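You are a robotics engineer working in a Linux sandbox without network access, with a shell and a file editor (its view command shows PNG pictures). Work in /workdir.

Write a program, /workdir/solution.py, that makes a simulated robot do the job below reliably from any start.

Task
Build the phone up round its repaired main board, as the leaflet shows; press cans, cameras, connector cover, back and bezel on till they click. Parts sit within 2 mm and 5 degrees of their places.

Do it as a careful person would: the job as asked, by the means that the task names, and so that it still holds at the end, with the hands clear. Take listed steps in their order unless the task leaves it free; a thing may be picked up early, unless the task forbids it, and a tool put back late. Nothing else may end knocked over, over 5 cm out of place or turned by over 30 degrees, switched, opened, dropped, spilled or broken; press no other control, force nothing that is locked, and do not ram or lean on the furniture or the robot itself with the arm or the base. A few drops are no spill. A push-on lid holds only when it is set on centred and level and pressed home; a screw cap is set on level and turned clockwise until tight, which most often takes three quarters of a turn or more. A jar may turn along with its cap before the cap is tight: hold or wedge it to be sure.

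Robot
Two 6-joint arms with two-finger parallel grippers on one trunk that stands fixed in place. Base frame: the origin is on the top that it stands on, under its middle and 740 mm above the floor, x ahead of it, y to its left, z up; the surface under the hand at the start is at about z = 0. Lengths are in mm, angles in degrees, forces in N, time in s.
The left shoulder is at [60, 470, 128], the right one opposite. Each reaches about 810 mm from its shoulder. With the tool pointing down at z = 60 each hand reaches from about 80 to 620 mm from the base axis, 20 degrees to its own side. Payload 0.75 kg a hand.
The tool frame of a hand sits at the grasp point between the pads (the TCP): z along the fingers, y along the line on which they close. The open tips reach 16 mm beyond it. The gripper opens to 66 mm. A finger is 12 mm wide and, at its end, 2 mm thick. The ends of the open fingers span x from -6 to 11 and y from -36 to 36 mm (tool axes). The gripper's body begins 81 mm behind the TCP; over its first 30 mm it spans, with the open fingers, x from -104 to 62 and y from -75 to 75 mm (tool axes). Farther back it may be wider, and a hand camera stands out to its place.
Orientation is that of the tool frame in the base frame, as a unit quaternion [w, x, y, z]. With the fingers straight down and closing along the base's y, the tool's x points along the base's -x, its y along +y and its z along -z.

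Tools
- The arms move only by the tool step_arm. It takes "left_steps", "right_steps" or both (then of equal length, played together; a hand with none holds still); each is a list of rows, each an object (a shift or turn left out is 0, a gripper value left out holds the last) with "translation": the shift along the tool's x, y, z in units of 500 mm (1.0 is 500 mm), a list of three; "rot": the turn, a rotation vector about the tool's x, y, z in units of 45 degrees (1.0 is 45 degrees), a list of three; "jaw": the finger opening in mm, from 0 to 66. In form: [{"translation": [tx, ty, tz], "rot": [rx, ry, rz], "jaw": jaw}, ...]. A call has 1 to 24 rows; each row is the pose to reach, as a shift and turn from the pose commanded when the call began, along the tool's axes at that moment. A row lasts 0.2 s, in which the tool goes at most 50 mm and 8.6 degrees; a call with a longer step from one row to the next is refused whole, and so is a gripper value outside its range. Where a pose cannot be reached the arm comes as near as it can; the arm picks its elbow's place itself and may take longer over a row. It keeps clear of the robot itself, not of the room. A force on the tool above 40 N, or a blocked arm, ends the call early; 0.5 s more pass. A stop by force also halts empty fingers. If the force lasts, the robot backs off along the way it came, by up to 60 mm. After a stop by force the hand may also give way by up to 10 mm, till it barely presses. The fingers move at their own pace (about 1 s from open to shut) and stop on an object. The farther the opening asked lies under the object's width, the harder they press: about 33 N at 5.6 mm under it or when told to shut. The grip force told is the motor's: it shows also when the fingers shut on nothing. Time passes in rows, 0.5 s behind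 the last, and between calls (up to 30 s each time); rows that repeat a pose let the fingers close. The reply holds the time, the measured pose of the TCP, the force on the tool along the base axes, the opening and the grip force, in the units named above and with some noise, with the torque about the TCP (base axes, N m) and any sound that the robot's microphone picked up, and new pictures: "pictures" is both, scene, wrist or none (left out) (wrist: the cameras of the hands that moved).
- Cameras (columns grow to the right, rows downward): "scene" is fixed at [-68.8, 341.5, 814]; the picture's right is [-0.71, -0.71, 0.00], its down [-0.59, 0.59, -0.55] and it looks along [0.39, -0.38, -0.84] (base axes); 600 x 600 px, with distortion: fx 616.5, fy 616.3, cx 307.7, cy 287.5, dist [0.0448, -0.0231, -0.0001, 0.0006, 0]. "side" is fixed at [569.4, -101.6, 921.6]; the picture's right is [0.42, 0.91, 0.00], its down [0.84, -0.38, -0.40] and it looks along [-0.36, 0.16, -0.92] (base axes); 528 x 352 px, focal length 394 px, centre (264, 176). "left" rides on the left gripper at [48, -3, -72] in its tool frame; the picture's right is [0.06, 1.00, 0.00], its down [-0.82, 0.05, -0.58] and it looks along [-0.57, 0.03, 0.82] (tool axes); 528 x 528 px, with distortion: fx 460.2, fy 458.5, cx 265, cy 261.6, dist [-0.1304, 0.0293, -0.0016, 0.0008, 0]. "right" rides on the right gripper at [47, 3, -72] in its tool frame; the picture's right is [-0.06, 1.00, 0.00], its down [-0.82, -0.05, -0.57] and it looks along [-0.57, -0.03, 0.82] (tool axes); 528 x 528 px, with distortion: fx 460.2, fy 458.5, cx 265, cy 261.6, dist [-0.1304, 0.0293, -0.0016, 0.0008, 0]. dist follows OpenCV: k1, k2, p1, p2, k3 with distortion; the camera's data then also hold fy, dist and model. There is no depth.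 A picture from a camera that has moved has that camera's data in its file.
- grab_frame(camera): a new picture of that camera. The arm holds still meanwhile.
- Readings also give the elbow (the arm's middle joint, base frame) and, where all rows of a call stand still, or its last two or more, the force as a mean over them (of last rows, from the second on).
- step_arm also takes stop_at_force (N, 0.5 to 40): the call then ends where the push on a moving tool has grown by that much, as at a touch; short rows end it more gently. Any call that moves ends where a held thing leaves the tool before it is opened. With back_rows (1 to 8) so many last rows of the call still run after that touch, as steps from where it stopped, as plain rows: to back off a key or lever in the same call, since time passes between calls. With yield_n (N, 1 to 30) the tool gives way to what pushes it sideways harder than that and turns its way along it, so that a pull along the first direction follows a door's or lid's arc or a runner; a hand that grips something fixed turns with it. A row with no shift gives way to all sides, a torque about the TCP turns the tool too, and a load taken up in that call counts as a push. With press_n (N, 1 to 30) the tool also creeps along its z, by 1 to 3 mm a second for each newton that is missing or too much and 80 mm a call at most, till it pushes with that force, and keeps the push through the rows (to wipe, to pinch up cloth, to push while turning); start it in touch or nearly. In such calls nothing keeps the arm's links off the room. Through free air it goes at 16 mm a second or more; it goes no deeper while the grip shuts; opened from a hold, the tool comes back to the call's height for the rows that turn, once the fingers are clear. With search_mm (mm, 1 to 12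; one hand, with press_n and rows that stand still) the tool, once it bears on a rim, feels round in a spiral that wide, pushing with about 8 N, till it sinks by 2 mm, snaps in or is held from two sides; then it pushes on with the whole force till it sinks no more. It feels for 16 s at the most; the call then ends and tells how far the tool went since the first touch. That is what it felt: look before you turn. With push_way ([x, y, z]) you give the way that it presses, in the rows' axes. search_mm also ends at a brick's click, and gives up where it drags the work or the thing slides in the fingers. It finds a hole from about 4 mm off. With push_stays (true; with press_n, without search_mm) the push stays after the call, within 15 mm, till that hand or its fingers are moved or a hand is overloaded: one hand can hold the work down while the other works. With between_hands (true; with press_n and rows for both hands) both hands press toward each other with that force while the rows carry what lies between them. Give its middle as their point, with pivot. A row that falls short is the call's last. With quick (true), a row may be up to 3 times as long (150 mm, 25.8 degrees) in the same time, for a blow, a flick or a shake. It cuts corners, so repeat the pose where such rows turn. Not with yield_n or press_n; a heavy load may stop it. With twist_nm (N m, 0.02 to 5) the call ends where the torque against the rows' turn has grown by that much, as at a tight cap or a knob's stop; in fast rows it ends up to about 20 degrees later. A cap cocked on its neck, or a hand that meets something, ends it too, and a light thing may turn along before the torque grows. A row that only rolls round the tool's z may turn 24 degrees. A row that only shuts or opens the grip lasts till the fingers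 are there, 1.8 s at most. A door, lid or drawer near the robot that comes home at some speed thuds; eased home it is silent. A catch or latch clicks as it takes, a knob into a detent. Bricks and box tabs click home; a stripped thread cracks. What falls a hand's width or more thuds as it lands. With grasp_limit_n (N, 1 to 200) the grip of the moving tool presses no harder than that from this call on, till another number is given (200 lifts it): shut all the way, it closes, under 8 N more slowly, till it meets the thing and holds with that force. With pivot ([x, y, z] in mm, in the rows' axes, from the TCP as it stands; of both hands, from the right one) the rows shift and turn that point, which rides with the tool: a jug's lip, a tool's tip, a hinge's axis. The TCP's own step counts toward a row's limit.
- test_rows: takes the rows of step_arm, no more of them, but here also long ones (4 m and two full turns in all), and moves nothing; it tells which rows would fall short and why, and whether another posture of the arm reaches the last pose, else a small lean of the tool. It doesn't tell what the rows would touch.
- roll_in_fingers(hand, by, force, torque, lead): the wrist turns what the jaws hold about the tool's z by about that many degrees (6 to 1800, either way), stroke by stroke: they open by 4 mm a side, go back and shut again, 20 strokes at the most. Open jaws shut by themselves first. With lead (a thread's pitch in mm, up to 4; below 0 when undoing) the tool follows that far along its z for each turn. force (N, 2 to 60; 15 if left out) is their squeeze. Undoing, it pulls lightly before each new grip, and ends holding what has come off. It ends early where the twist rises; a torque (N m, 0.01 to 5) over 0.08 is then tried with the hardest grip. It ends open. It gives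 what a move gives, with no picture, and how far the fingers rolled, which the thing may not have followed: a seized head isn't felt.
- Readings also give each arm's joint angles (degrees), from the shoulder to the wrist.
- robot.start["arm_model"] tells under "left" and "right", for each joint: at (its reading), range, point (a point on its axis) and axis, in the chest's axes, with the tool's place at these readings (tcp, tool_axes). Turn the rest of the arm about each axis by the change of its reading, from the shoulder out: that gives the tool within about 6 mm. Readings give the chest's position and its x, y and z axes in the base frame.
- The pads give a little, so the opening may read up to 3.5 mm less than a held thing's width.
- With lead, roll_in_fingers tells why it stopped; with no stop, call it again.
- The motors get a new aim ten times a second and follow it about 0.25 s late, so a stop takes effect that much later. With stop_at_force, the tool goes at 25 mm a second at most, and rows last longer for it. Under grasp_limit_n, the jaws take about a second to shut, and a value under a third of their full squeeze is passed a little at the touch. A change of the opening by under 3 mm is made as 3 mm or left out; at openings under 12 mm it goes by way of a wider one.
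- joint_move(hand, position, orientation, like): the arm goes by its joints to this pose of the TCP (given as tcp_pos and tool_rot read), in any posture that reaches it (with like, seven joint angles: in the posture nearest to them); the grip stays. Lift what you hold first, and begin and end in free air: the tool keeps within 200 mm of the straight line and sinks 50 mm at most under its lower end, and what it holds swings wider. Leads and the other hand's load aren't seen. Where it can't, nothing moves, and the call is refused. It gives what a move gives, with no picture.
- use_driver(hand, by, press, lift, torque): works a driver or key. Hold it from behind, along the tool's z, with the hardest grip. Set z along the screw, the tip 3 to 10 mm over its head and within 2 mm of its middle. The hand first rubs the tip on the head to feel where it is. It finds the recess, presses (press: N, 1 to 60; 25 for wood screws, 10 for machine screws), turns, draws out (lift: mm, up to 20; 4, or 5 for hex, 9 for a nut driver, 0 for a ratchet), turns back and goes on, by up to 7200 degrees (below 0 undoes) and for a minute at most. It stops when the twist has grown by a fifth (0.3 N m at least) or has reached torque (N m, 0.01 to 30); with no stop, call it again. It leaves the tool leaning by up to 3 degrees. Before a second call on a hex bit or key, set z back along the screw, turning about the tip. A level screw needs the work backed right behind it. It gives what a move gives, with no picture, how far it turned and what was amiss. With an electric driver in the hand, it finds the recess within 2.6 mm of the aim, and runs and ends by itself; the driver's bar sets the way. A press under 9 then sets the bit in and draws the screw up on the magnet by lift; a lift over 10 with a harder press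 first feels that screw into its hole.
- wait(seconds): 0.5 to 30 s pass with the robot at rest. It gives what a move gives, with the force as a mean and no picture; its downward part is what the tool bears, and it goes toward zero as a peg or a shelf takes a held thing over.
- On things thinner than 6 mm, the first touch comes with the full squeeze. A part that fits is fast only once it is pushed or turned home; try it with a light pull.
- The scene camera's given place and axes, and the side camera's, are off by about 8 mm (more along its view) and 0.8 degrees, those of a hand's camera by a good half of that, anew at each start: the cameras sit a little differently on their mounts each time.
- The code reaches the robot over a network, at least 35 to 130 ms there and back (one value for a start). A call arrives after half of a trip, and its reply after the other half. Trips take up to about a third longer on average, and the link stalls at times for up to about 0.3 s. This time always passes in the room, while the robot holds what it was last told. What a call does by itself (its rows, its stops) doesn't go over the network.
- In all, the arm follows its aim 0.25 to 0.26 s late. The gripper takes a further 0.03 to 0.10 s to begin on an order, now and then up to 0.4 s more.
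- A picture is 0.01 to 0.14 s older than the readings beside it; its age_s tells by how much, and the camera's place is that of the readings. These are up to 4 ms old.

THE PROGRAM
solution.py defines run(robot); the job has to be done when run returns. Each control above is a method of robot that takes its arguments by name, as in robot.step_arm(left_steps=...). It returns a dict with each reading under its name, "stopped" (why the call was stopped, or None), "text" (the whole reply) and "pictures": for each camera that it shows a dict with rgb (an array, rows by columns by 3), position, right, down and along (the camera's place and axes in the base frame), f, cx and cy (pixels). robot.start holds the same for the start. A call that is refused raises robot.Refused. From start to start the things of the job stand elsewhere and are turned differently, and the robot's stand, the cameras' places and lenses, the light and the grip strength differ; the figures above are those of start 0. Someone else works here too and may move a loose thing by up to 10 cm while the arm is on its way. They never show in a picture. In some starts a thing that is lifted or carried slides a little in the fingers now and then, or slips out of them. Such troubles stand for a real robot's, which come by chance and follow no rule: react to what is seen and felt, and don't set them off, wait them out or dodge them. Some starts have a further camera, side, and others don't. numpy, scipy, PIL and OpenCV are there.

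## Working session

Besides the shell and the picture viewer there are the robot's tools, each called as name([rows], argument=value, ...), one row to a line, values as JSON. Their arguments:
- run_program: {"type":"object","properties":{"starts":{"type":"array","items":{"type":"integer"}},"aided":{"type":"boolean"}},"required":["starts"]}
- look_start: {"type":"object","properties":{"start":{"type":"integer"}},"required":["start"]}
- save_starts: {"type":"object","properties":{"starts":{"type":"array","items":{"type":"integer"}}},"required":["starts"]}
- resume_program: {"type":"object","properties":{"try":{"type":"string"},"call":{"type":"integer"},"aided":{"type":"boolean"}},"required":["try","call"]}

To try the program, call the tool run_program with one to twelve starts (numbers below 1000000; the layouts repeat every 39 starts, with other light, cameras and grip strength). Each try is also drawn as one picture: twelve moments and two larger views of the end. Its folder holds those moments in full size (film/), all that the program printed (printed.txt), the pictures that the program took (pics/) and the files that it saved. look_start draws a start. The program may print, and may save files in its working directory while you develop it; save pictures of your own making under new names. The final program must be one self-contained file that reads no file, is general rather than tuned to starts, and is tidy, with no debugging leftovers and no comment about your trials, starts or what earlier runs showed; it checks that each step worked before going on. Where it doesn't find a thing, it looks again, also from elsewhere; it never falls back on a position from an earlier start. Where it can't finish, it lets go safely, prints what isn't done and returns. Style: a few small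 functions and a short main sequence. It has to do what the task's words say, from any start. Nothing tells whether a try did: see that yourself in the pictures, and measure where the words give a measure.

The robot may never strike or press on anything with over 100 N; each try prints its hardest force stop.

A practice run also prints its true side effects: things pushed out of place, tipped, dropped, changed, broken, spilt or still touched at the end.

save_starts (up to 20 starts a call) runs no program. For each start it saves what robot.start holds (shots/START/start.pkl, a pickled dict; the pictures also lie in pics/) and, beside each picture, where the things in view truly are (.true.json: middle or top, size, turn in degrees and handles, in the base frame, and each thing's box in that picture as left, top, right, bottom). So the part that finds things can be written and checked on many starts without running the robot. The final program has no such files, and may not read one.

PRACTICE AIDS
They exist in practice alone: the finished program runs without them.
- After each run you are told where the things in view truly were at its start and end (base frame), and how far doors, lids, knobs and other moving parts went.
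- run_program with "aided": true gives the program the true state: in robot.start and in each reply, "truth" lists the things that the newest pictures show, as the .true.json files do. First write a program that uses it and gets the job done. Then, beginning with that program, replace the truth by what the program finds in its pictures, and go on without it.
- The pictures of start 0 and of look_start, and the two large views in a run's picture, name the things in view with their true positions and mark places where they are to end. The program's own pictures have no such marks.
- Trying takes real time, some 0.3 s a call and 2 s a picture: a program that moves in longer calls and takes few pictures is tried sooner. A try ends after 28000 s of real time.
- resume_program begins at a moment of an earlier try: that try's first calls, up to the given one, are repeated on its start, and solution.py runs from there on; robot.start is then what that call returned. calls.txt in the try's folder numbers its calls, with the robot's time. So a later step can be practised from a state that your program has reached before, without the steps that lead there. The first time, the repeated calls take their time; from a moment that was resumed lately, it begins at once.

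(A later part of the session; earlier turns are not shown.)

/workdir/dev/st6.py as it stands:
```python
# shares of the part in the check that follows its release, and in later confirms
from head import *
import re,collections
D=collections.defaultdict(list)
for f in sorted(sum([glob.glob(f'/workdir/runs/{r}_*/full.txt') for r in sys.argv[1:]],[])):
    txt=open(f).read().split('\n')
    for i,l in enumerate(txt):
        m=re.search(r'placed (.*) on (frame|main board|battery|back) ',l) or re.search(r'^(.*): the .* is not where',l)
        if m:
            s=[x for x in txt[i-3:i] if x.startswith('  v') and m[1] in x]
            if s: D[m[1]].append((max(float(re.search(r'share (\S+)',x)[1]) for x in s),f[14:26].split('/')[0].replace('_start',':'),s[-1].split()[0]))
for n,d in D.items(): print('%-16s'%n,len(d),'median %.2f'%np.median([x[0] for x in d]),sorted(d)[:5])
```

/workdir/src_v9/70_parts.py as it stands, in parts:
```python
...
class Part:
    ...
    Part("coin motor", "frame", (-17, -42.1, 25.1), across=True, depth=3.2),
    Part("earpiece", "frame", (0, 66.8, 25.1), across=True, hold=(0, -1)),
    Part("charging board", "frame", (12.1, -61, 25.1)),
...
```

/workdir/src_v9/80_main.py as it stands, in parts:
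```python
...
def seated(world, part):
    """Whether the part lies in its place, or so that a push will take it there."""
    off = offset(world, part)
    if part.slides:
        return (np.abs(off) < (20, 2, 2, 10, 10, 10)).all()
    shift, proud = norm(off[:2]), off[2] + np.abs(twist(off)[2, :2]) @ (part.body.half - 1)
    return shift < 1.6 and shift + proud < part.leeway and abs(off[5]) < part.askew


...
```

```bash
cd /workdir && python3 - <<'E'
import re
p='src/70_parts.py'; s=open(p).read()
s=s.replace('Part("earpiece", "frame", (0, 66.8, 25.1), across=True, hold=(0, -1)),','Part("earpiece", "frame", (0, 66.8, 25.1), across=True, hold=(0, -1), sure=.7),')
open(p,'w').write(s)
p='src/80_main.py'; s=open(p).read()
s=s.replace('return shift < 1.6 and shift + proud < part.leeway and abs(off[5]) < part.askew','return shift < 1.6 and shift + max(proud, 0) < part.leeway and abs(off[5]) < part.askew')
open(p,'w').write(s)
E
cat dev/st5.py; cd dev; python3 st5.py 056 2>&1 | tail -20; cd ..; ./mk.sh e26
```

```text
from head import *
import re,collections,pickle
D=collections.defaultdict(list)
fs=sorted(sum([glob.glob(f'/workdir/runs/{r}_*/full.txt') for r in sys.argv[1:]],[]))
C=[]
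for f in fs:
    txt=open(f).read().split('\n')
    for i,l in enumerate(txt):
        m=re.search(r'placed (.*) on (frame|main board|battery|back) \[(.*)\]',l)
        if m:
            v=np.array(m[3].split(),float); h=BODIES[m[1]].half-1
            pr=v[2]+np.abs(twist(v)[2,:2])@h
            D[m[1]].append((round(norm(v[:2])+pr,2),round(norm(v[:2]),2)))
            if m[1]=='coil plate' and not any(f==c[0] for c in C):
                no=int(re.search(r'v(\d+)',[x for x in txt[i-4:i] if x.startswith('  v')][-1])[1])
                L=[k for k in pickle.load(open(f.replace('full.txt','looks.pkl'),'rb')) if k['no']==no and k['name']=='coil plate'][0]
                o=untwist(inv(pose((0,-6.4,29.2)))@inv(L['scene']['frame'])@L['pose']); C.append((f,o))
for n,d in D.items(): print('%-16s'%n,len(d),[tuple(map(float,x)) for x in sorted(d)[-5:]])
A=np.array([c[1] for c in C]); print(np.median(A,0),A.std(0))
s=[(round(float(norm(o[:2])+o[2]+np.abs(twist(o)[2,:2])@(26.8,25.9)),2),f[14:28],o) for f,o in C]
for x in sorted(s,key=lambda x:-x[0])[:8]: print(*x)
print(sorted(A[:,2].round(2).tolist())[:5], {n:len(b.points) for n,b in {**BODIES,'frame':FRAME}.items()})
small camera     10 [(0.26, 0.17), (0.29, 0.37), (0.3, 0.3), (0.59, 0.4), (0.67, 0.59)]
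connector cover  10 [(0.79, 0.3), (0.81, 0.36), (0.97, 0.59), (1.05, 0.44), (1.07, 0.69)]
coin motor       10 [(0.06, 0.25), (0.1, 0.3), (0.19, 0.34), (0.29, 0.47), (0.34, 0.43)]
earpiece         10 [(0.39, 0.53), (0.42, 0.53), (0.45, 0.62), (0.51, 0.58), (0.51, 0.58)]
charging board   10 [(0.15, 0.24), (0.17, 0.57), (0.18, 0.34), (0.49, 0.5), (0.5, 0.36)]
loudspeaker      10 [(0.13, 0.22), (0.2, 0.39), (0.2, 0.42), (0.21, 0.33), (0.21, 0.53)]
battery          10 [(0.27, 0.15), (0.3, 0.07), (0.39, 0.2), (0.6, 0.36), (0.78, 0.31)]
coil plate       10 [(0.23, 0.16), (0.29, 0.22), (0.45, 0.38), (0.55, 0.11), (0.68, 0.54)]
back             10 [(1.6, 0.16), (1.73, 0.2), (1.73, 0.48), (1.73, 0.53), (1.91, 0.69)]
bezel            10 [(1.3, 0.53), (1.33, 0.43), (1.36, 0.39), (1.46, 0.29), (1.51, 0.57)]
[-0.06 -0.02 -0.43  0.08  0.23  0.42] [0.2  0.17 0.14 0.09 0.14 0.91]
0.39 056_start102/f [ 0.29  0.47 -0.28 -0.04  0.23  1.13]
0.26 056_start93/fu [-0.04 -0.1  -0.1   0.18  0.36 -0.7 ]
0.14 056_start105/f [ 0.38  0.01 -0.43  0.16  0.25  0.68]
0.0 056_start100/f [-0.08  0.2  -0.44  0.15  0.33  1.54]
-0.08 056_start94/fu [-0.12 -0.1  -0.36  0.11  0.16  0.16]
-0.09 056_start106/f [-0.   -0.05 -0.34  0.18  0.23  1.18]
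-0.11 056_start104/f [-0.15  0.1  -0.46 -0.05  0.31 -0.02]
-0.21 056_start97/fu [-0.1  -0.08 -0.44  0.05  0.17 -0.77]
[-0.63, -0.56, -0.46, -0.44, -0.44] {'main board': 1542, 'large can': 348, 'small can': 176, 'large camera': 180, 'small camera': 184, 'connector cover': 156, 'coin motor': 120, 'earpiece': 150, 'charging board': 384, 'loudspeaker': 348, 'battery': 313, 'coil plate': 540, 'SIM carrier': 360, 'back': 344, 'bezel': 408, 'frame': 2065}
built
```

run_program(starts=[107,109,111,112,113,114,115,116,117,118,119,120])

```text
start 107: the program ran to its end; ended at 1459 s after 935 calls; force stops 0; side effects: none; picture: runs/059_start107/film.png
truly, at the start (base frame, mm): repaired main board middle [224.0, 171.0, 16.0], turned -64.0 degrees; phone earpiece middle [368.0, 150.0, 15.0], turned -64.0 degrees; coin motor middle [259.0, 100.0, 15.0], turned -64.0 degrees; loudspeaker box middle [379.0, 253.0, 16.0], turned -64.0 degrees; small charging board middle [410.0, 190.0, 15.0], turned -64.0 degrees; flat phone battery middle [151.0, -149.0, 15.0], turned -93.0 degrees; charging coil plate middle [231.0, -152.0, 13.0], turned -93.0 degrees; sim card carrier middle [316.0, -144.0, 15.0], turned -93.0 degrees; large shield can middle [278.0, 209.0, 14.0], turned -64.0 degrees; small shield can middle [298.0, 169.0, 14.0], turned -64.0 degrees; connector cover middle [319.0, 125.0, 14.0], turned -64.0 degrees; large camera middle [327.0, 233.0, 15.0], turned -64.0 degrees; small camera middle [347.0, 193.0, 15.0], turned -64.0 degrees; teal phone back middle [196.0, -246.0, 14.0], turned -93.0 degrees; camera bezel middle [318.0, -216.0, 14.0], turned -93.0 degrees; open phone frame middle [308.0, -50.0, 27.0], turned -90.0 degrees
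truly, at the end (base frame, mm): repaired main board middle [348.0, -51.0, 28.0], turned -90.0 degrees; phone earpiece middle [374.0, -50.0, 27.0], turned -90.0 degrees; coin motor middle [265.0, -33.0, 27.0], turned -90.0 degrees; loudspeaker box middle [246.0, -33.0, 28.0], turned -90.0 degrees; small charging board middle [246.0, -62.0, 27.0], turned -90.0 degrees; flat phone battery middle [301.0, -50.0, 27.0], turned -90.0 degrees; charging coil plate middle [301.0, -51.0, 30.0], turned -90.0 degrees; sim card carrier middle [265.0, -70.0, 27.0], turned -90.0 degrees; large shield can middle [353.0, -52.0, 27.0], turned -89.0 degrees; small shield can middle [344.0, -71.0, 27.0], turned -90.0 degrees; connector cover middle [335.0, -52.0, 27.0], turned -90.0 degrees; large camera middle [357.0, -32.0, 28.0], turned -90.0 degrees; small camera middle [340.0, -32.0, 28.0], turned -90.0 degrees; teal phone back middle [308.0, -50.0, 32.0], turned -90.0 degrees; camera bezel middle [349.0, -31.0, 34.0], turned -90.0 degrees; black spacer middle [293.0, -527.0, 10.0], turned -90.0 degrees
charging board: the charging board is not where it should be
confirm charging board True [252. -63.  25.] -> [251.3 -63.   25.3] tilt 0 t=941
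The phone is built up.

start 109: the program ran to its end; ended at 1560 s after 950 calls; force stops 0; side effects: none; picture: runs/059_start109/film.png
truly, at the start (base frame, mm): repaired main board middle [180.0, 137.0, 16.0], turned -69.0 degrees; phone earpiece middle [322.0, 102.0, 15.0], turned -69.0 degrees; coin motor middle [209.0, 62.0, 15.0], turned -69.0 degrees; loudspeaker box middle [342.0, 204.0, 16.0], turned -69.0 degrees; small charging board middle [367.0, 139.0, 15.0], turned -69.0 degrees; flat phone battery middle [225.0, -228.0, 15.0], turned -78.0 degrees; charging coil plate middle [303.0, -211.0, 13.0], turned -78.0 degrees; sim card carrier middle [383.0, -181.0, 15.0], turned -78.0 degrees; large shield can middle [237.0, 169.0, 14.0], turned -69.0 degrees; small shield can middle [253.0, 127.0, 14.0], turned -69.0 degrees; connector cover middle [270.0, 83.0, 14.0], turned -69.0 degrees; large camera middle [288.0, 189.0, 15.0], turned -69.0 degrees; small camera middle [305.0, 147.0, 15.0], turned -69.0 degrees; teal phone back middle [294.0, -310.0, 14.0], turned -78.0 degrees; camera bezel middle [403.0, -250.0, 14.0], turned -78.0 degrees; open phone frame middle [308.0, -50.0, 27.0], turned -90.0 degrees
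truly, at the end (base frame, mm): repaired main board middle [348.0, -51.0, 28.0], turned -90.0 degrees; coin motor middle [266.0, -33.0, 27.0], turned -90.0 degrees; loudspeaker box middle [246.0, -33.0, 28.0], turned -90.0 degrees; small charging board middle [246.0, -63.0, 27.0], turned -91.0 degrees; flat phone battery middle [301.0, -50.0, 27.0], turned -90.0 degrees; charging coil plate middle [301.0, -50.0, 30.0], turned -90.0 degrees; sim card carrier middle [266.0, -71.0, 27.0], turned -90.0 degrees; large shield can middle [353.0, -52.0, 27.0], turned -89.0 degrees; connector cover middle [335.0, -52.0, 27.0], turned -90.0 degrees; large camera middle [357.0, -32.0, 28.0], turned -90.0 degrees; teal phone back middle [308.0, -50.0, 32.0], turned -90.0 degrees; camera bezel middle [350.0, -32.0, 34.0], turned -91.0 degrees; wide parts board middle [313.0, -260.0, 7.0], turned -78.0 degrees; black spacer middle [293.0, -527.0, 10.0], turned -90.0 degrees; thumb nut middle [341.0, -527.0, 12.0], turned -90.0 degrees; small heat pad middle [225.0, -553.0, 10.0], turned -90.0 degrees
BAD pushed [ 0.3  0.  -0.  -0.   0.   0. ]
The phone is built up.

start 111: the program ran to its end; ended at 1680 s after 1057 calls; force stops 2, the hardest at 40 N; side effects: none; picture: runs/059_start111/film.png
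truly, at the start (base frame, mm): repaired main board middle [238.0, 225.0, 16.0], turned -91.0 degrees; phone earpiece middle [356.0, 139.0, 15.0], turned -91.0 degrees; coin motor middle [236.0, 145.0, 15.0], turned -91.0 degrees; loudspeaker box middle [413.0, 226.0, 16.0], turned -91.0 degrees; small charging board middle [412.0, 156.0, 15.0], turned -91.0 degrees; flat phone battery middle [230.0, -108.0, 15.0], turned -115.0 degrees; charging coil plate middle [302.0, -142.0, 13.0], turned -115.0 degrees; sim card carrier middle [384.0, -168.0, 15.0], turned -115.0 degrees; large shield can middle [304.0, 233.0, 14.0], turned -91.0 degrees; small shield can middle [302.0, 188.0, 14.0], turned -91.0 degrees; connector cover middle [301.0, 140.0, 14.0], turned -91.0 degrees; large camera middle [359.0, 232.0, 15.0], turned -91.0 degrees; small camera middle [357.0, 187.0, 15.0], turned -91.0 degrees; teal phone back middle [234.0, -215.0, 14.0], turned -115.0 degrees; camera bezel middle [358.0, -235.0, 14.0], turned -115.0 degrees; thumb nut middle [391.0, -477.0, 12.0], turned -90.0 degrees
truly, at the end (base frame, mm): repaired main board middle [399.0, 1.0, 28.0], turned -90.0 degrees; loudspeaker box middle [297.0, 18.0, 28.0], turned -90.0 degrees; small charging board middle [296.0, -11.0, 27.0], turned -90.0 degrees; flat phone battery middle [351.0, 1.0, 27.0], turned -89.0 degrees; charging coil plate middle [351.0, 0.0, 30.0], turned -90.0 degrees; sim card carrier middle [315.0, -20.0, 27.0], turned -90.0 degrees; large shield can middle [404.0, 0.0, 27.0], turned -90.0 degrees; teal phone back middle [358.0, 0.0, 32.0], turned -90.0 degrees; camera bezel middle [399.0, 19.0, 34.0], turned -90.0 degrees; small heat pad middle [275.0, -503.0, 10.0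], turned -90.0 degrees; black spacer middle [343.0, -477.0, 10.0], turned -90.0 degrees; thumb nut middle [391.0, -477.0, 12.0], turned -90.0 degrees; black spacer middle [343.0, -522.0, 10.0], turned -90.0 degrees; thumb nut middle [391.0, -522.0, 12.0], turned -90.0 degrees; wide parts board middle [281.0, -187.0, 7.0], turned -115.0 degrees; small parts board middle [322.0, 188.0, 7.0], turned -91.0 degrees
connector cover: stopped in row 3 (left hand): the force on the tool passed its limit at 40 N (the readings are from after the stop)
confirm connector cover True [389.   0.  27.] -> [388.1   0.6  27.3] tilt 0 t=726
connector cover: stopped in row 4 (left hand): the force on the tool passed its limit at 40 N (the readings are from after the stop)
BAD placed charging board on frame [ 0.41  1.29 -0.93  9.42 -2.24 -0.37]
The phone is built up.

start 112: the program ran to its end; ended at 1779 s after 1182 calls; force stops 0; side effects: none; picture: runs/059_start112/film.png
truly, at the start (base frame, mm): repaired main board middle [193.0, 200.0, 16.0], turned -87.0 degrees; phone earpiece middle [318.0, 124.0, 15.0], turned -87.0 degrees; coin motor middle [198.0, 121.0, 15.0], turned -87.0 degrees; loudspeaker box middle [368.0, 215.0, 16.0], turned -87.0 degrees; small charging board middle [372.0, 145.0, 15.0], turned -87.0 degrees; flat phone battery middle [196.0, -206.0, 15.0], turned -112.0 degrees; charging coil plate middle [271.0, -235.0, 13.0], turned -112.0 degrees; sim card carrier middle [354.0, -255.0, 15.0], turned -112.0 degrees; large shield can middle [258.0, 214.0, 14.0], turned -87.0 degrees; small shield can middle [260.0, 169.0, 14.0], turned -87.0 degrees; connector cover middle [263.0, 121.0, 14.0], turned -87.0 degrees; large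 camera middle [313.0, 217.0, 15.0], turned -87.0 degrees; small camera middle [315.0, 172.0, 15.0], turned -87.0 degrees; teal phone back middle [208.0, -312.0, 14.0], turned -112.0 degrees; camera bezel middle [333.0, -324.0, 14.0], turned -112.0 degrees; open phone frame middle [308.0, -50.0, 27.0], turned -90.0 degrees
truly, at the end (base frame, mm): repaired main board middle [348.0, -51.0, 28.0], turned -90.0 degrees; phone earpiece middle [374.0, -50.0, 27.0], turned -90.0 degrees; coin motor middle [265.0, -34.0, 27.0], turned -90.0 degrees; loudspeaker box middle [247.0, -32.0, 28.0], turned -91.0 degrees; small charging board middle [247.0, -62.0, 27.0], turned -90.0 degrees; flat phone battery middle [302.0, -50.0, 27.0], turned -90.0 degrees; charging coil plate middle [302.0, -50.0, 30.0], turned -90.0 degrees; sim card carrier middle [266.0, -69.0, 27.0], turned -90.0 degrees; large shield can middle [353.0, -52.0, 27.0], turned -90.0 degrees; small shield can middle [344.0, -71.0, 27.0], turned -90.0 degrees; connector cover middle [335.0, -52.0, 27.0], turned -90.0 degrees; large camera middle [357.0, -32.0, 28.0], turned -90.0 degrees; small camera middle [340.0, -32.0, 28.0], turned -90.0 degrees; teal phone back middle [308.0, -50.0, 32.0], turned -90.0 degrees; camera bezel middle [349.0, -31.0, 34.0], turned -90.0 degrees; wide parts board middle [253.0, -280.0, 7.0], turned -111.0 degrees
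battery: stopped in row 6 (right hand): the held thing left the tool
confirm battery True [ 197. -205.   13.] -> [ 197.4 -205.5   12.9] tilt 0 t=1070
bezel: stopped in row 10 (right hand): the held thing left the tool
confirm bezel True [ 338. -273.    6.] -> [ 337.7 -272.3    5.7] tilt 2 t=1516
grip bezel right [ 0.    0.   -1.02] yaw -0 lean 0 back
regrip bezel 32.5 [-0.09 -0.1   1.1 ]
regrip bezel 32.5 [-0.04 -0.1   1.18]
regrip bezel 32.5 [ 0.05 -0.05  1.68]
bezel: the bezel was not gripped
confirm bezel False [ 115. -276.    7.] -> [ 114.9 -276.2    7.1] tilt 1 t=1655
confirm bezel True [ 336. -268.    6.] -> [ 336.2 -267.7    6.2] tilt 0 t=1682
grip bezel right [ 3.36 -0.    0.  ] yaw -0 lean 0 back
The phone is built up.

start 113: the program ran to its end; ended at 1539 s after 982 calls; force stops 0; side effects: none; picture: runs/059_start113/film.png
truly, at the start (base frame, mm): repaired main board middle [247.0, 247.0, 16.0], turned -121.0 degrees; phone earpiece middle [306.0, 113.0, 15.0], turned -121.0 degrees; coin motor middle [205.0, 178.0, 15.0], turned -121.0 degrees; loudspeaker box middle [399.0, 160.0, 16.0], turned -121.0 degrees; small charging board middle [363.0, 100.0, 15.0], turned -121.0 degrees; flat phone battery middle [180.0, -215.0, 15.0], turned -71.0 degrees; charging coil plate middle [256.0, -190.0, 13.0], turned -71.0 degrees; sim card carrier middle [332.0, -151.0, 15.0], turned -71.0 degrees; large shield can middle [307.0, 221.0, 14.0], turned -121.0 degrees; small shield can middle [284.0, 183.0, 14.0], turned -121.0 degrees; connector cover middle [259.0, 142.0, 14.0], turned -121.0 degrees; large camera middle [355.0, 193.0, 15.0], turned -121.0 degrees; small camera middle [331.0, 154.0, 15.0], turned -121.0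 degrees; teal phone back middle [258.0, -289.0, 14.0], turned -71.0 degrees; camera bezel middle [360.0, -218.0, 14.0], turned -71.0 degrees; open phone frame middle [308.0, -50.0, 27.0], turned -90.0 degrees
truly, at the end (base frame, mm): repaired main board middle [349.0, -51.0, 28.0], turned -90.0 degrees; phone earpiece middle [375.0, -50.0, 27.0], turned -90.0 degrees; coin motor middle [265.0, -33.0, 27.0], turned -91.0 degrees; loudspeaker box middle [246.0, -33.0, 28.0], turned -90.0 degrees; small charging board middle [246.0, -63.0, 27.0], turned -90.0 degrees; flat phone battery middle [301.0, -51.0, 27.0], turned -91.0 degrees; charging coil plate middle [301.0, -51.0, 30.0], turned -90.0 degrees; sim card carrier middle [265.0, -70.0, 27.0], turned -90.0 degrees; large shield can middle [354.0, -52.0, 27.0], turned -90.0 degrees; small shield can middle [345.0, -71.0, 27.0], turned -88.0 degrees; connector cover middle [335.0, -52.0, 27.0], turned -89.0 degrees; large camera middle [358.0, -32.0, 28.0], turned -91.0 degrees; small camera middle [341.0, -32.0, 28.0], turned -90.0 degrees; teal phone back middle [308.0, -50.0, 32.0], turned -90.0 degrees; camera bezel middle [349.0, -32.0, 34.0], turned -91.0 degrees; wide parts board middle [272.0, -237.0, 7.0], turned -71.0 degrees
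BAD placed earpiece on frame [ -0.31  -0.5    0.67 -21.36  -1.06  -1.33]
The phone is built up.

start 114: the program ran to its end; ended at 1873 s after 1181 calls; force stops 1, the hardest at 40 N; side effects: none; picture: runs/059_start114/film.png
truly, at the start (base frame, mm): repaired main board middle [268.0, 154.0, 16.0], turned -95.0 degrees; phone earpiece middle [380.0, 60.0, 15.0], turned -95.0 degrees; coin motor middle [261.0, 74.0, 15.0], turned -95.0 degrees; loudspeaker box middle [443.0, 143.0, 16.0], turned -95.0 degrees; small charging board middle [437.0, 73.0, 15.0], turned -95.0 degrees; flat phone battery middle [282.0, -199.0, 15.0], turned -110.0 degrees; charging coil plate middle [357.0, -226.0, 13.0], turned -110.0 degrees; sim card carrier middle [441.0, -244.0, 15.0], turned -110.0 degrees; large shield can middle [334.0, 158.0, 14.0], turned -95.0 degrees; small shield can middle [330.0, 113.0, 14.0], turned -95.0 degrees; connector cover middle [325.0, 65.0, 14.0], turned -95.0 degrees; large camera middle [389.0, 153.0, 15.0], turned -95.0 degrees; small camera middle [385.0, 108.0, 15.0], turned -95.0 degrees; teal phone back middle [297.0, -306.0, 14.0], turned -110.0 degrees; camera bezel middle [421.0, -313.0, 14.0], turned -110.0 degrees; open phone frame middle [358.0, -50.0, 27.0], turned -90.0 degrees
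truly, at the end (base frame, mm): repaired main board middle [398.0, -51.0, 28.0], turned -90.0 degrees; coin motor middle [316.0, -33.0, 27.0], turned -90.0 degrees; loudspeaker box middle [297.0, -33.0, 28.0], turned -90.0 degrees; small charging board middle [296.0, -62.0, 27.0], turned -89.0 degrees; flat phone battery middle [351.0, -50.0, 27.0], turned -90.0 degrees; charging coil plate middle [351.0, -51.0, 30.0], turned -90.0 degrees; sim card carrier middle [315.0, -69.0, 27.0], turned -90.0 degrees; large shield can middle [403.0, -52.0, 27.0], turned -90.0 degrees; small shield can middle [394.0, -71.0, 27.0], turned -90.0 degrees; teal phone back middle [358.0, -50.0, 32.0], turned -90.0 degrees; camera bezel middle [399.0, -32.0, 34.0], turned -90.0 degrees; wide parts board middle [340.0, -273.0, 7.0], turned -110.0 degrees; black spacer middle [343.0, -527.0, 10.0], turned -90.0 degrees; small heat pad middle [275.0, -553.0, 10.0], turned -90.0 degrees; thumb nut middle [391.0, -527.0, 12.0], turned -90.0 degrees; black spacer middle [343.0, -572.0, 10.0], turned -90.0 degrees
BAD pressed small camera right [24, 52, 0] [-0.14 -0.05  0.52  0.05  0.13 -0.13]
BAD pressed small camera right [20, 53, 0] [-0.4   0.06  0.36  0.49 -0.    0.55]
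small camera: stopped in row 4 (right hand): the force on the tool passed its limit at 40 N (the readings are from after the stop)
confirm small camera True [394. -33.  27.] -> [394.1 -33.9  26.8] tilt 0 t=725
BAD pressed small camera right [20, 53, 0] [ 0.06  0.09 -0.11 -0.31 -0.94  4.67]
The phone is built up.

start 115: the program ran to its end; ended at 1443 s after 935 calls; force stops 0; side effects: none; picture: runs/059_start115/film.png
truly, at the start (base frame, mm): repaired main board middle [250.0, 222.0, 16.0], turned -119.0 degrees; phone earpiece middle [315.0, 92.0, 15.0], turned -119.0 degrees; coin motor middle [211.0, 152.0, 15.0], turned -119.0 degrees; loudspeaker box middle [405.0, 142.0, 16.0], turned -119.0 degrees; small charging board middle [371.0, 81.0, 15.0], turned -119.0 degrees; flat phone battery middle [229.0, -231.0, 15.0], turned -75.0 degrees; charging coil plate middle [306.0, -209.0, 13.0], turned -75.0 degrees; sim card carrier middle [385.0, -175.0, 15.0], turned -75.0 degrees; large shield can middle [311.0, 200.0, 14.0], turned -119.0 degrees; small shield can middle [290.0, 160.0, 14.0], turned -119.0 degrees; connector cover middle [266.0, 118.0, 14.0], turned -119.0 degrees; large camera middle [359.0, 173.0, 15.0], turned -119.0 degrees; small camera middle [338.0, 134.0, 15.0], turned -119.0 degrees; teal phone back middle [302.0, -309.0, 14.0], turned -75.0 degrees; camera bezel middle [409.0, -244.0, 14.0], turned -75.0 degrees; open phone frame middle [308.0, -50.0, 27.0], turned -90.0 degrees
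truly, at the end (base frame, mm): repaired main board middle [349.0, -51.0, 28.0], turned -90.0 degrees; coin motor middle [265.0, -33.0, 27.0], turned -125.0 degrees; loudspeaker box middle [247.0, -33.0, 28.0], turned -90.0 degrees; small charging board middle [246.0, -62.0, 27.0], turned -91.0 degrees; flat phone battery middle [301.0, -50.0, 27.0], turned -90.0 degrees; charging coil plate middle [301.0, -51.0, 30.0], turned -90.0 degrees; sim card carrier middle [265.0, -70.0, 27.0], turned -90.0 degrees; large shield can middle [354.0, -52.0, 27.0], turned -90.0 degrees; connector cover middle [335.0, -52.0, 27.0], turned -89.0 degrees; small camera middle [341.0, -32.0, 28.0], turned -91.0 degrees; teal phone back middle [308.0, -50.0, 32.0], turned -90.0 degrees; camera bezel middle [350.0, -32.0, 34.0], turned -90.0 degrees; wide parts board middle [319.0, -258.0, 7.0], turned -75.0 degrees; black spacer middle [293.0, -527.0, 10.0], turned -90.0 degrees; thumb nut middle [341.0, -527.0, 12.0], turned -90.0 degrees; small heat pad middle [225.0, -553.0, 10.0], turned -90.0 degrees
BAD placed coin motor on frame [  0.86   0.55   0.89  10.13 -11.63   0.28]
The phone is built up.

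start 116: the program ran to its end; ended at 1738 s after 1076 calls; force stops 0; side effects: none; picture: runs/059_start116/film.png
truly, at the start (base frame, mm): repaired main board middle [204.0, 130.0, 16.0], turned -58.0 degrees; phone earpiece middle [349.0, 123.0, 15.0], turned -58.0 degrees; coin motor middle [246.0, 62.0, 15.0], turned -58.0 degrees; loudspeaker box middle [350.0, 227.0, 16.0], turned -58.0 degrees; small charging board middle [387.0, 167.0, 15.0], turned -58.0 degrees; flat phone battery middle [195.0, -213.0, 15.0], turned -87.0 degrees; charging coil plate middle [275.0, -209.0, 13.0], turned -87.0 degrees; sim card carrier middle [359.0, -193.0, 15.0], turned -87.0 degrees; large shield can middle [254.0, 173.0, 14.0], turned -58.0 degrees; small shield can middle [277.0, 135.0, 14.0], turned -58.0 degrees; connector cover middle [303.0, 94.0, 14.0], turned -58.0 degrees; large camera middle [301.0, 202.0, 15.0], turned -58.0 degrees; small camera middle [324.0, 164.0, 15.0], turned -58.0 degrees; teal phone back middle [249.0, -305.0, 14.0], turned -87.0 degrees; camera bezel middle [368.0, -265.0, 14.0], turned -87.0 degrees; open phone frame middle [308.0, -50.0, 27.0], turned -90.0 degrees
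truly, at the end (base frame, mm): repaired main board middle [349.0, -50.0, 28.0], turned -90.0 degrees; coin motor middle [266.0, -33.0, 27.0], turned -88.0 degrees; loudspeaker box middle [247.0, -33.0, 28.0], turned -90.0 degrees; small charging board middle [246.0, -62.0, 27.0], turned -90.0 degrees; flat phone battery middle [301.0, -50.0, 27.0], turned -90.0 degrees; charging coil plate middle [302.0, -50.0, 30.0], turned -90.0 degrees; sim card carrier middle [266.0, -70.0, 27.0], turned -90.0 degrees; large shield can middle [354.0, -51.0, 27.0], turned -90.0 degrees; small shield can middle [345.0, -70.0, 27.0], turned -90.0 degrees; connector cover middle [335.0, -51.0, 27.0], turned -90.0 degrees; large camera middle [357.0, -31.0, 28.0], turned -90.0 degrees; teal phone back middle [308.0, -50.0, 32.0], turned -90.0 degrees; camera bezel middle [349.0, -31.0, 34.0], turned -90.0 degrees; wide parts board middle [277.0, -259.0, 7.0], turned -87.0 degrees; black spacer middle [293.0, -527.0, 10.0], turned -90.0 degrees; thumb nut middle [341.0, -527.0, 12.0], turned -90.0 degrees
regrip charging board 18.1 [-1.33 -0.02  0.09]
BAD placed charging board on frame [ 0.42 -0.15 -0.28  6.41  1.05 -1.27]
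regrip SIM carrier 14.8 [ 2.09 -0.08 -0.72]
The phone is built up.

start 117: the program ran to its end; ended at 1470 s after 947 calls; force stops 0; side effects: none; picture: runs/059_start117/film.png
truly, at the start (base frame, mm): repaired main board middle [275.0, 220.0, 16.0], turned -103.0 degrees; phone earpiece middle [374.0, 113.0, 15.0], turned -103.0 degrees; coin motor middle [258.0, 142.0, 15.0], turned -103.0 degrees; loudspeaker box middle [447.0, 187.0, 16.0], turned -103.0 degrees; small charging board middle [432.0, 119.0, 15.0], turned -103.0 degrees; flat phone battery middle [218.0, -147.0, 15.0], turned -110.0 degrees; charging coil plate middle [293.0, -174.0, 13.0], turned -110.0 degrees; sim card carrier middle [377.0, -191.0, 15.0], turned -110.0 degrees; large shield can middle [341.0, 216.0, 14.0], turned -103.0 degrees; small shield can middle [331.0, 172.0, 14.0], turned -103.0 degrees; connector cover middle [321.0, 125.0, 14.0], turned -103.0 degrees; large camera middle [395.0, 204.0, 15.0], turned -103.0 degrees; small camera middle [385.0, 160.0, 15.0], turned -103.0 degrees; teal phone back middle [233.0, -253.0, 14.0], turned -110.0 degrees; camera bezel middle [358.0, -261.0, 14.0], turned -110.0 degrees; open phone frame middle [358.0, 0.0, 27.0], turned -90.0 degrees
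truly, at the end (base frame, mm): repaired main board middle [399.0, 0.0, 28.0], turned -90.0 degrees; loudspeaker box middle [297.0, 18.0, 28.0], turned -90.0 degrees; small charging board middle [297.0, -12.0, 27.0], turned -91.0 degrees; flat phone battery middle [351.0, 0.0, 27.0], turned -90.0 degrees; charging coil plate middle [351.0, 0.0, 30.0], turned -91.0 degrees; sim card carrier middle [315.0, -20.0, 27.0], turned -90.0 degrees; large shield can middle [404.0, -1.0, 27.0], turned -90.0 degrees; teal phone back middle [358.0, 0.0, 32.0], turned -89.0 degrees; camera bezel middle [399.0, 20.0, 34.0], turned -90.0 degrees; small heat pad middle [275.0, -503.0, 10.0], turned -90.0 degrees; black spacer middle [343.0, -477.0, 10.0], turned -90.0 degrees; thumb nut middle [391.0, -477.0, 12.0], turned -90.0 degrees; black spacer middle [343.0, -522.0, 10.0], turned -90.0 degrees; wide parts board middle [276.0, -221.0, 7.0], turned -110.0 degrees; thumb nut middle [391.0, -522.0, 12.0], turned -90.0 degrees; black spacer middle [343.0, -567.0, 10.0], turned -90.0 degrees
The phone is built up.

start 118: the program ran to its end; ended at 1368 s after 875 calls; force stops 0; side effects: none; picture: runs/059_start118/film.png
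truly, at the start (base frame, mm): repaired main board middle [245.0, 223.0, 16.0], turned -103.0 degrees; phone earpiece middle [344.0, 116.0, 15.0], turned -103.0 degrees; coin motor middle [227.0, 145.0, 15.0], turned -103.0 degrees; loudspeaker box middle [416.0, 190.0, 16.0], turned -103.0 degrees; small charging board middle [401.0, 121.0, 15.0], turned -103.0 degrees; flat phone battery middle [242.0, -165.0, 15.0], turned -102.0 degrees; charging coil plate middle [320.0, -182.0, 13.0], turned -102.0 degrees; sim card carrier middle [406.0, -188.0, 15.0], turned -102.0 degrees; large shield can middle [310.0, 218.0, 14.0], turned -103.0 degrees; small shield can middle [300.0, 174.0, 14.0], turned -103.0 degrees; connector cover middle [290.0, 128.0, 14.0], turned -103.0 degrees; large camera middle [364.0, 206.0, 15.0], turned -103.0 degrees; small camera middle [354.0, 163.0, 15.0], turned -103.0 degrees; teal phone back middle [271.0, -269.0, 14.0], turned -102.0 degrees; camera bezel middle [396.0, -259.0, 14.0], turned -102.0 degrees; open phone frame middle [308.0, 0.0, 27.0], turned -90.0 degrees
truly, at the end (base frame, mm): repaired main board middle [348.0, 1.0, 28.0], turned -90.0 degrees; loudspeaker box middle [246.0, 18.0, 28.0], turned -91.0 degrees; small charging board middle [247.0, -12.0, 27.0], turned -90.0 degrees; flat phone battery middle [301.0, 1.0, 27.0], turned -90.0 degrees; charging coil plate middle [302.0, 0.0, 30.0], turned -90.0 degrees; sim card carrier middle [265.0, -19.0, 27.0], turned -90.0 degrees; large shield can middle [353.0, 0.0, 27.0], turned -90.0 degrees; teal phone back middle [308.0, 0.0, 32.0], turned -90.0 degrees; camera bezel middle [349.0, 19.0, 34.0], turned -90.0 degrees; black spacer middle [293.0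, -477.0, 10.0], turned -90.0 degrees; small heat pad middle [225.0, -503.0, 10.0], turned -90.0 degrees; thumb nut middle [341.0, -477.0, 12.0], turned -90.0 degrees; black spacer middle [293.0, -522.0, 10.0], turned -90.0 degrees; wide parts board middle [310.0, -231.0, 7.0], turned -102.0 degrees; thumb nut middle [341.0, -522.0, 12.0], turned -90.0 degrees; clamp parts board middle [323.0, -545.0, 7.0], turned -90.0 degrees
The phone is built up.

start 119: the program ran to its end; ended at 1460 s after 954 calls; force stops 0; side effects: none; picture: runs/059_start119/film.png
truly, at the start (base frame, mm): repaired main board middle [119.0, 145.0, 16.0], turned -68.0 degrees; phone earpiece middle [262.0, 113.0, 15.0], turned -68.0 degrees; coin motor middle [149.0, 71.0, 15.0], turned -68.0 degrees; loudspeaker box middle [280.0, 215.0, 16.0], turned -68.0 degrees; small charging board middle [306.0, 150.0, 15.0], turned -68.0 degrees; flat phone battery middle [258.0, -213.0, 15.0], turned -105.0 degrees; charging coil plate middle [335.0, -234.0, 13.0], turned -105.0 degrees; sim card carrier middle [420.0, -245.0, 15.0], turned -105.0 degrees; large shield can middle [176.0, 179.0, 14.0], turned -68.0 degrees; small shield can middle [193.0, 137.0, 14.0], turned -68.0 degrees; connector cover middle [211.0, 93.0, 14.0], turned -68.0 degrees; large camera middle [227.0, 199.0, 15.0], turned -68.0 degrees; small camera middle [244.0, 158.0, 15.0], turned -68.0 degrees; teal phone back middle [281.0, -318.0, 14.0], turned -105.0 degrees; camera bezel middle [406.0, -315.0, 14.0], turned -105.0 degrees; open phone frame middle [308.0, -50.0, 27.0], turned -90.0 degrees
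truly, at the end (base frame, mm): repaired main board middle [349.0, -51.0, 28.0], turned -90.0 degrees; coin motor middle [266.0, -34.0, 27.0], turned -89.0 degrees; loudspeaker box middle [247.0, -33.0, 28.0], turned -90.0 degrees; small charging board middle [247.0, -62.0, 27.0], turned -90.0 degrees; flat phone battery middle [301.0, -50.0, 27.0], turned -90.0 degrees; charging coil plate middle [301.0, -50.0, 30.0], turned -90.0 degrees; sim card carrier middle [265.0, -70.0, 27.0], turned -90.0 degrees; large shield can middle [354.0, -52.0, 27.0], turned -90.0 degrees; connector cover middle [335.0, -52.0, 27.0], turned -90.0 degrees; teal phone back middle [308.0, -50.0, 32.0], turned -90.0 degrees; camera bezel middle [349.0, -31.0, 34.0], turned -90.0 degrees; wide parts board middle [322.0, -282.0, 7.0], turned -105.0 degrees; black spacer middle [293.0, -527.0, 10.0], turned -90.0 degrees; thumb nut middle [341.0, -527.0, 12.0], turned -90.0 degrees; small heat pad middle [225.0, -553.0, 10.0], turned -90.0 degrees; black spacer middle [293.0, -572.0, 10.0], turned -90.0 degrees
The phone is built up.

start 120: the program ran to its end; ended at 1479 s after 920 calls; force stops 0; side effects: none; picture: runs/059_start120/film.png
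truly, at the start (base frame, mm): repaired main board middle [154.0, 217.0, 16.0], turned -116.0 degrees; phone earpiece middle [225.0, 89.0, 15.0], turned -116.0 degrees; coin motor middle [119.0, 145.0, 15.0], turned -116.0 degrees; loudspeaker box middle [313.0, 144.0, 16.0], turned -116.0 degrees; small charging board middle [282.0, 81.0, 15.0], turned -116.0 degrees; flat phone battery middle [246.0, -191.0, 15.0], turned -106.0 degrees; charging coil plate middle [322.0, -214.0, 13.0], turned -106.0 degrees; sim card carrier middle [407.0, -226.0, 15.0], turned -106.0 degrees; large shield can middle [217.0, 197.0, 14.0], turned -116.0 degrees; small shield can middle [197.0, 157.0, 14.0], turned -116.0 degrees; connector cover middle [176.0, 114.0, 14.0], turned -116.0 degrees; large camera middle [266.0, 173.0, 15.0], turned -116.0 degrees; small camera middle [246.0, 132.0, 15.0], turned -116.0 degrees; teal phone back middle [267.0, -296.0, 14.0], turned -106.0 degrees; camera bezel middle [392.0, -296.0, 14.0], turned -106.0 degrees; open phone frame middle [308.0, -50.0, 27.0], turned -90.0 degrees
truly, at the end (base frame, mm): repaired main board middle [348.0, -51.0, 28.0], turned -90.0 degrees; coin motor middle [265.0, -33.0, 27.0], turned -90.0 degrees; loudspeaker box middle [247.0, -33.0, 28.0], turned -90.0 degrees; small charging board middle [247.0, -62.0, 27.0], turned -90.0 degrees; flat phone battery middle [301.0, -51.0, 27.0], turned -90.0 degrees; charging coil plate middle [301.0, -51.0, 30.0], turned -90.0 degrees; sim card carrier middle [266.0, -70.0, 27.0], turned -90.0 degrees; large shield can middle [353.0, -52.0, 27.0], turned -90.0 degrees; small shield can middle [345.0, -71.0, 27.0], turned -90.0 degrees; connector cover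 middle [335.0, -52.0, 27.0], turned -90.0 degrees; large camera middle [357.0, -32.0, 28.0], turned -89.0 degrees; teal phone back middle [308.0, -50.0, 32.0], turned -90.0 degrees; camera bezel middle [349.0, -31.0, 34.0], turned -90.0 degrees; wide parts board middle [308.0, -262.0, 7.0], turned -106.0 degrees; black spacer middle [293.0, -527.0, 10.0], turned -90.0 degrees; thumb nut middle [341.0, -527.0, 12.0], turned -90.0 degrees
The phone is built up.
```

```bash
cd /workdir/dev && python3 st6.py 059 | cut -c1-200; cd ../runs; awk '/== place t=.* coin motor/{p=1} p{print} /== choose_grip t=.* earpiece/{if(p)exit}' 059_start115/full.txt | cut -c1-170 | head -70
```

```text
main board       12 median 0.83 [(0.78, '059:116', 'v020'), (0.79, '059:111', 'v022'), (0.82, '059:113', 'v020'), (0.82, '059:114', 'v022'), (0.82, '059:119', 'v024')]
large can        12 median 0.94 [(0.9, '059:117', 'v033'), (0.92, '059:113', 'v030'), (0.92, '059:114', 'v032'), (0.92, '059:118', 'v032'), (0.93, '059:116', 'v030')]
small can        12 median 0.94 [(0.85, '059:117', 'v046'), (0.89, '059:109', 'v046'), (0.92, '059:115', 'v043'), (0.93, '059:119', 'v047'), (0.94, '059:113', 'v043')]
large camera     12 median 0.74 [(0.56, '059:116', 'v056'), (0.58, '059:118', 'v058'), (0.67, '059:113', 'v056'), (0.68, '059:111', 'v058'), (0.69, '059:115', 'v056')]
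small camera     12 median 0.65 [(0.62, '059:114', 'v071'), (0.62, '059:116', 'v069'), (0.62, '059:120', 'v069'), (0.63, '059:112', 'v069'), (0.64, '059:118', 'v071')]
connector cover  12 median 0.91 [(0.59, '059:117', 'v085'), (0.64, '059:118', 'v084'), (0.88, '059:112', 'v082'), (0.88, '059:113', 'v082'), (0.91, '059:107', 'v082')]
coin motor       12 median 0.90 [(0.81, '059:120', 'v095'), (0.83, '059:111', 'v109'), (0.84, '059:118', 'v097'), (0.87, '059:113', 'v095'), (0.89, '059:109', 'v098')]
earpiece         12 median 0.93 [(0.8, '059:118', 'v107'), (0.89, '059:111', 'v119'), (0.9, '059:119', 'v109'), (0.91, '059:112', 'v105'), (0.92, '059:116', 'v105')]
charging board   12 median 0.64 [(0.46, '059:116', 'v117'), (0.55, '059:120', 'v115'), (0.59, '059:107', 'v115'), (0.63, '059:113', 'v118'), (0.63, '059:118', 'v117')]
loudspeaker      12 median 0.80 [(0.75, '059:114', 'v157'), (0.75, '059:117', 'v128'), (0.78, '059:118', 'v127'), (0.79, '059:109', 'v128'), (0.79, '059:111', 'v142')]
battery          12 median 0.89 [(0.83, '059:114', 'v167'), (0.84, '059:111', 'v152'), (0.84, '059:113', 'v138'), (0.88, '059:117', 'v138'), (0.88, '059:120', 'v135')]
coil plate       12 median 0.69 [(0.63, '059:120', 'v145'), (0.67, '059:107', 'v152'), (0.67, '059:109', 'v148'), (0.68, '059:111', 'v162'), (0.68, '059:113', 'v148')]
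back             12 median 0.85 [(0.83, '059:107', 'v185'), (0.83, '059:112', 'v190'), (0.83, '059:120', 'v178'), (0.84, '059:113', 'v181'), (0.84, '059:115', 'v181')]
bezel            12 median 0.86 [(0.79, '059:120', 'v191'), (0.8, '059:113', 'v194'), (0.83, '059:109', 'v199'), (0.85, '059:112', 'v248'), (0.85, '059:119', 'v195')]
== place t=719 coin motor left
  v091 jig              n 120 share 0.84 [-0.03 -0.54 -0.2  -0.01  0.02  0.01] sd [0.46 0.35 0.67 0.09] 0.1s g0
  v091 frame            n 615 share 0.81 [-0.07  0.4   0.07 -0.01 -0.    0.07] sd [0.24 0.23 0.18 0.23] 0.1s g2
  v091 coin motor       n  39 share 0.73 [-0.01  0.01  0.   -0.03 -0.02 -0.  ] sd [0.08 0.13 0.2  0.59] 0.0s g0
  v091 coin motor       n  39 share 0.73 [-0.01 -0.    0.01 -0.16 -0.13 -0.  ] sd [0.22 0.24 1.51 0.77] 0.1s g0
  v092 jig              n 113 share 0.41 [-0.1   0.02 -0.02  0.    0.02  0.  ] sd [0.19 0.16 0.22 0.08] 0.0s g2
  v092 frame            n 476 share 0.73 [-0.1   0.14  0.04  0.    0.    0.02] sd [0.2  0.18 0.22 0.12] 0.1s g1
  v092 coin motor       n  40 share 0.75 [ 0.01  0.    0.   -0.01  0.01  0.  ] sd [0.07 0.12 0.19 0.59] 0.0s g0
  v092 coin motor       n  40 share 0.83 [ 0.04 -0.    0.01 -0.11  0.07 -0.  ] sd [0.21 0.23 1.51 0.77] 0.1s g0
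  settle 9s [ 0.15  1.25 -9.1   0.32  0.17  0.11] -> [0.09 0.47 0.19 0.44 0.26 0.26]
  v093 jig              n  86 share 0.51 [ 0.11  0.06  0.02  0.01 -0.03 -0.  ] sd [0.18 0.16 0.2  0.08] 0.0s g0
  v093 frame            n 378 share 0.39 [-0.04  0.06 -0.    0.01  0.   -0.01] sd [0.13 0.14 0.14 0.1 ] 0.1s g2
  v093 coin motor       n  39 share 0.07 [-0.  0. -0. -0.  0. -0.] sd [0.06 0.12 0.19 0.59] 0.0s g2
  v093 coin motor       n  39 share 0.68 [ 0.06  0.12  3.97 -0.29  0.02 -0.  ] sd [0.21 0.23 1.51 0.77] 0.1s g1
  settle 10s [ 0.14  0.38 -0.81  0.41  0.25  0.26] -> [-0.06  0.25 -0.4   0.54  0.25  0.17]
  v094 jig              n  83 share 0.61 [ 0.01  0.07 -0.01  0.   -0.02  0.  ] sd [0.16 0.15 0.18 0.08] 0.0s g0
  v094 frame            n 378 share 0.35 [-0.04  0.04 -0.    0.01  0.    0.01] sd [0.13 0.14 0.14 0.1 ] 0.1s g2
  v094 coin motor       n  39 share 0.05 [ 0.  0. -0. -0. -0.  0.] sd [0.06 0.12 0.19 0.59] 0.0s g2
  v094 coin motor       n  39 share 0.69 [-0.03  0.12  3.98 -0.4  -0.15  0.  ] sd [0.21 0.23 1.51 0.77] 0.1s g1
  settle 8s [-0.    0.35 -0.51  0.53  0.25  0.17] -> [-0.01  0.18 -0.29  0.65  0.25  0.19]
  v095 jig              n 338 share 0.71 [-0.11  0.1   0.19  0.04  0.01  0.02] sd [0.19 0.16 0.2  0.08] 0.1s g0
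  v095 frame            n 855 share 0.51 [-0.16  0.35  0.02 -0.   -0.    0.05] sd [0.23 0.25 0.12 0.22] 0.1s g0
  v095 frame            n 876 share 0.77 [-0.52  0.56 -0.   -0.   -0.   -0.42] sd [0.64 0.65 0.12 0.55] 0.2s g1
  ok nudged frame [-0.52  0.56 -0.   -0.   -0.   -0.42] 0.51->0.77
  v095 coin motor       n  60 share 0.75 [ 0.24  0.38  0.08  0.11 -0.05  0.01] sd [1.   1.   0.71 2.5 ] 0.1s g2
  v095 coin motor       n  60 share 0.75 [ 0.25  0.4   0.07  0.12 -0.04  0.01] sd [1.17 1.17 0.71 2.55] 0.1s g2
  v095 coin motor       n  60 share 0.63 [ 0.59  1.69  0.64  0.91 -1.63  0.02] sd [3.5 3.5 2.5 5. ] 0.2s g0
  v095 coin motor       n  59 share 0.64 [ 0.01  0.01  0.    0.09 -0.09  0.  ] sd [0.88 0.88 0.62 1.25] 0.1s g0
  v095 coin motor       n  60 share 0.70 [ 0.35  0.53  0.65  1.81 -1.9   0.02] sd [3.5 3.5 2.5 5. ] 0.2s g0
  v095 coin motor       n  60 share 0.69 [ 0.04  0.02  0.01  0.06 -0.14  0.  ] sd [0.88 0.88 0.62 1.25] 0.1s g1
  v095 coin motor       n  60 share 0.78 [ 0.55 -0.47  0.05 -0.2  -2.03  0.02] sd [3.5 3.5 2.5 5. ] 0.2s g0
  v095 coin motor       n  62 share 0.79 [-0.03 -0.04  0.01  0.05 -0.15  0.  ] sd [0.88 0.88 0.62 1.25] 0.1s g1
  v095 coin motor       n  60 share 0.68 [-0.48  1.51  1.04  3.21 -1.49  0.05] sd [3.5 3.5 2.5 5. ] 0.2s g0
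  v095 coin motor       n  60 share 0.69 [ 0.06  0.05  0.04  0.2  -0.09  0.  ] sd [0.88 0.88 0.62 1.25] 0.1s g0
  v095 coin motor       n  61 share 0.75 [-0.58  1.05  0.07  0.18 -0.19  0.02] sd [1.51 1.51 0.51 5.  ] 0.1s g2
  v095 coin motor       n  60 share 0.75 [-0.01  0.01  0.    0.02 -0.01  0.  ] sd [0.38 0.38 0.13 1.25] 0.1s g2
  v095 coin motor       n  64 share 0.86 [-0.41 -0.4   0.68 -0.03 -2.12  0.08] sd [3.5 3.5 2.5 5. ] 0.2s g0
  v095 coin motor       n  63 share 0.87 [-0.   -0.01  0.04 -0.03 -0.15  0.  ] sd [0.88 0.88 0.62 1.25] 0.1s g0
  v095 coin motor       n  59 share 0.75 [-1.41  1.48  1.35  4.28 -0.22  0.07] sd [3.5 3.5 2.5 5. ] 0.2s g2
  v095 coin motor       n  60 share 0.75 [ 0.01  0.03  0.05  0.32 -0.    0.  ] sd [0.88 0.88 0.62 1.25] 0.1s g0
  v095 coin motor       n  59 share 0.93 [-1.32  0.64  1.04  5.21 -0.66  0.06] sd [3.5 3.5 2.5 5. ] 0.2s g1
  v095 coin motor       n  61 share 0.92 [-0.    0.01  0.03  0.28 -0.04 -0.  ] sd [0.88 0.88 0.62 1.25] 0.1s g2
  v095 coin motor       n  62 share 0.92 [-1.52 -0.33  0.13  0.73 -2.13 -0.  ] sd [3.5 3.5 2.5 5. ] 0.2s g0
  v095 coin motor       n  61 share 0.93 [-0.    0.01 -0.03 -0.03 -0.16  0.  ] sd [0.88 0.88 0.62 1.25] 0.1s g0
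BAD placed coin motor on frame [  0.86   0.55   0.89  10.13 -11.63   0.28]
== drag t=762 coin motor left
  v096 jig              n 158 share 0.94 [-0.32 -0.24  0.08  0.   -0.02  0.  ] sd [0.82 0.65 0.89 0.11] 0.1s g0
  v096 frame            n 627 share 0.72 [-0.03 -0.3   0.02  0.01 -0.   -0.03] sd [0.25 0.25 0.2  0.24] 0.1s g0
  v096 frame            n 627 share 0.75 [-0.02 -0.45  0.04  0.01  0.   -0.03] sd [0.65 0.65 0.2  0.55] 0.2s g0
  v096 coin motor       n  60 share 0.94 [ 0.03  0.    0.   -0.    0.01 -0.01] sd [0.73 0.73 0.17 1.52] 0.1s g0
  v097 jig              n 136 share 0.95 [ 0.04 -0.1  -0.01  0.   -0.02 -0.02] sd [0.2  0.18 0.22 0.08] 0.0s g0
  v097 frame            n 506 share 0.69 [ 0.02 -0.05  0.01  0.    0.    0.01] sd [0.11 0.1  0.14 0.11] 0.1s g1
  v097 frame            n 506 share 0.74 [ 0.03 -0.23  0.03  0.    0.    0.03] sd [0.61 0.61 0.14 0.51] 0.2s g0
  v097 coin motor       n  60 share 0.92 [ 0.02 -0.01 -0.    0.    0.01 -0.01] sd [0.13 0.09 0.14 1.51] 0.0s g0
  settle 3s [ 0.23 -1.29 -9.93 -0.33  0.09 -0.06] -> [-0.19  0.23 -0.83  0.25  0.05  0.12]
  settle 6s [-0.19  0.23 -3.13  0.25  0.05  0.12] -> [ 0.12  0.12  0.37 -0.22  0.17  0.15]
  v push [ 0  0 -5] [-0.61 -0.76 -1.5 ] [5.3, 7.9, 8.7]
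  v push [ 0  0 -5] [-0.46 -2.22 -0.11] [5.0, 9.6, 11.7]
  v push [ 0  0 -5] [ 0.49 -3.02 -0.03] [5.7, 9.9, 12.0]
  v push [ 0  0 -5] [ 1.41 -3.85 -0.02] [4.6, 4.8, 10.6]
  v push [ 0  0 -5] [ 2.35 -4.67  0.06] [0.6, -6.0, 8.1]
  v push [ 0  0 -5] [ 3.3  -5.62  0.06] [-1.8, -12.3, 5.1]
  v push [ 0  0 -5] [ 4.05 -6.51 -0.04] [-1.7, -12.7, 5.9]
  v push [ 0  0 -5] [ 4.52 -5.87 -0.19] [2.1, -2.5, 7.7]
  v push [ 0  0 -5] [ 5.78 -6.27  0.04] [-0.2, -11.2, 6.7]
  v push [ 0  0 -5] [ 6.02 -7.04 -0.18] [-1.7, -13.6, 3.7]
  v push [ 0  0 -5] [ 5.65 -7.49 -0.06] [-1.5, -12.7, 6.6]
  v push [0. 0. 0.] [-0.5   0.07  0.19] [-1.2, -4.7, -2.7]
  v098 jig              n 156 share 0.94 [-0.17 -0.16  0.07  0.    0.01  0.03] sd [0.24 0.19 0.23 0.07] 0.0s g0
  v098 frame            n 547 share 0.69 [-0.08 -0.4  -0.01  0.    0.   -0.07] sd [0.23 0.22 0.14 0.22] 0.1s g1
```

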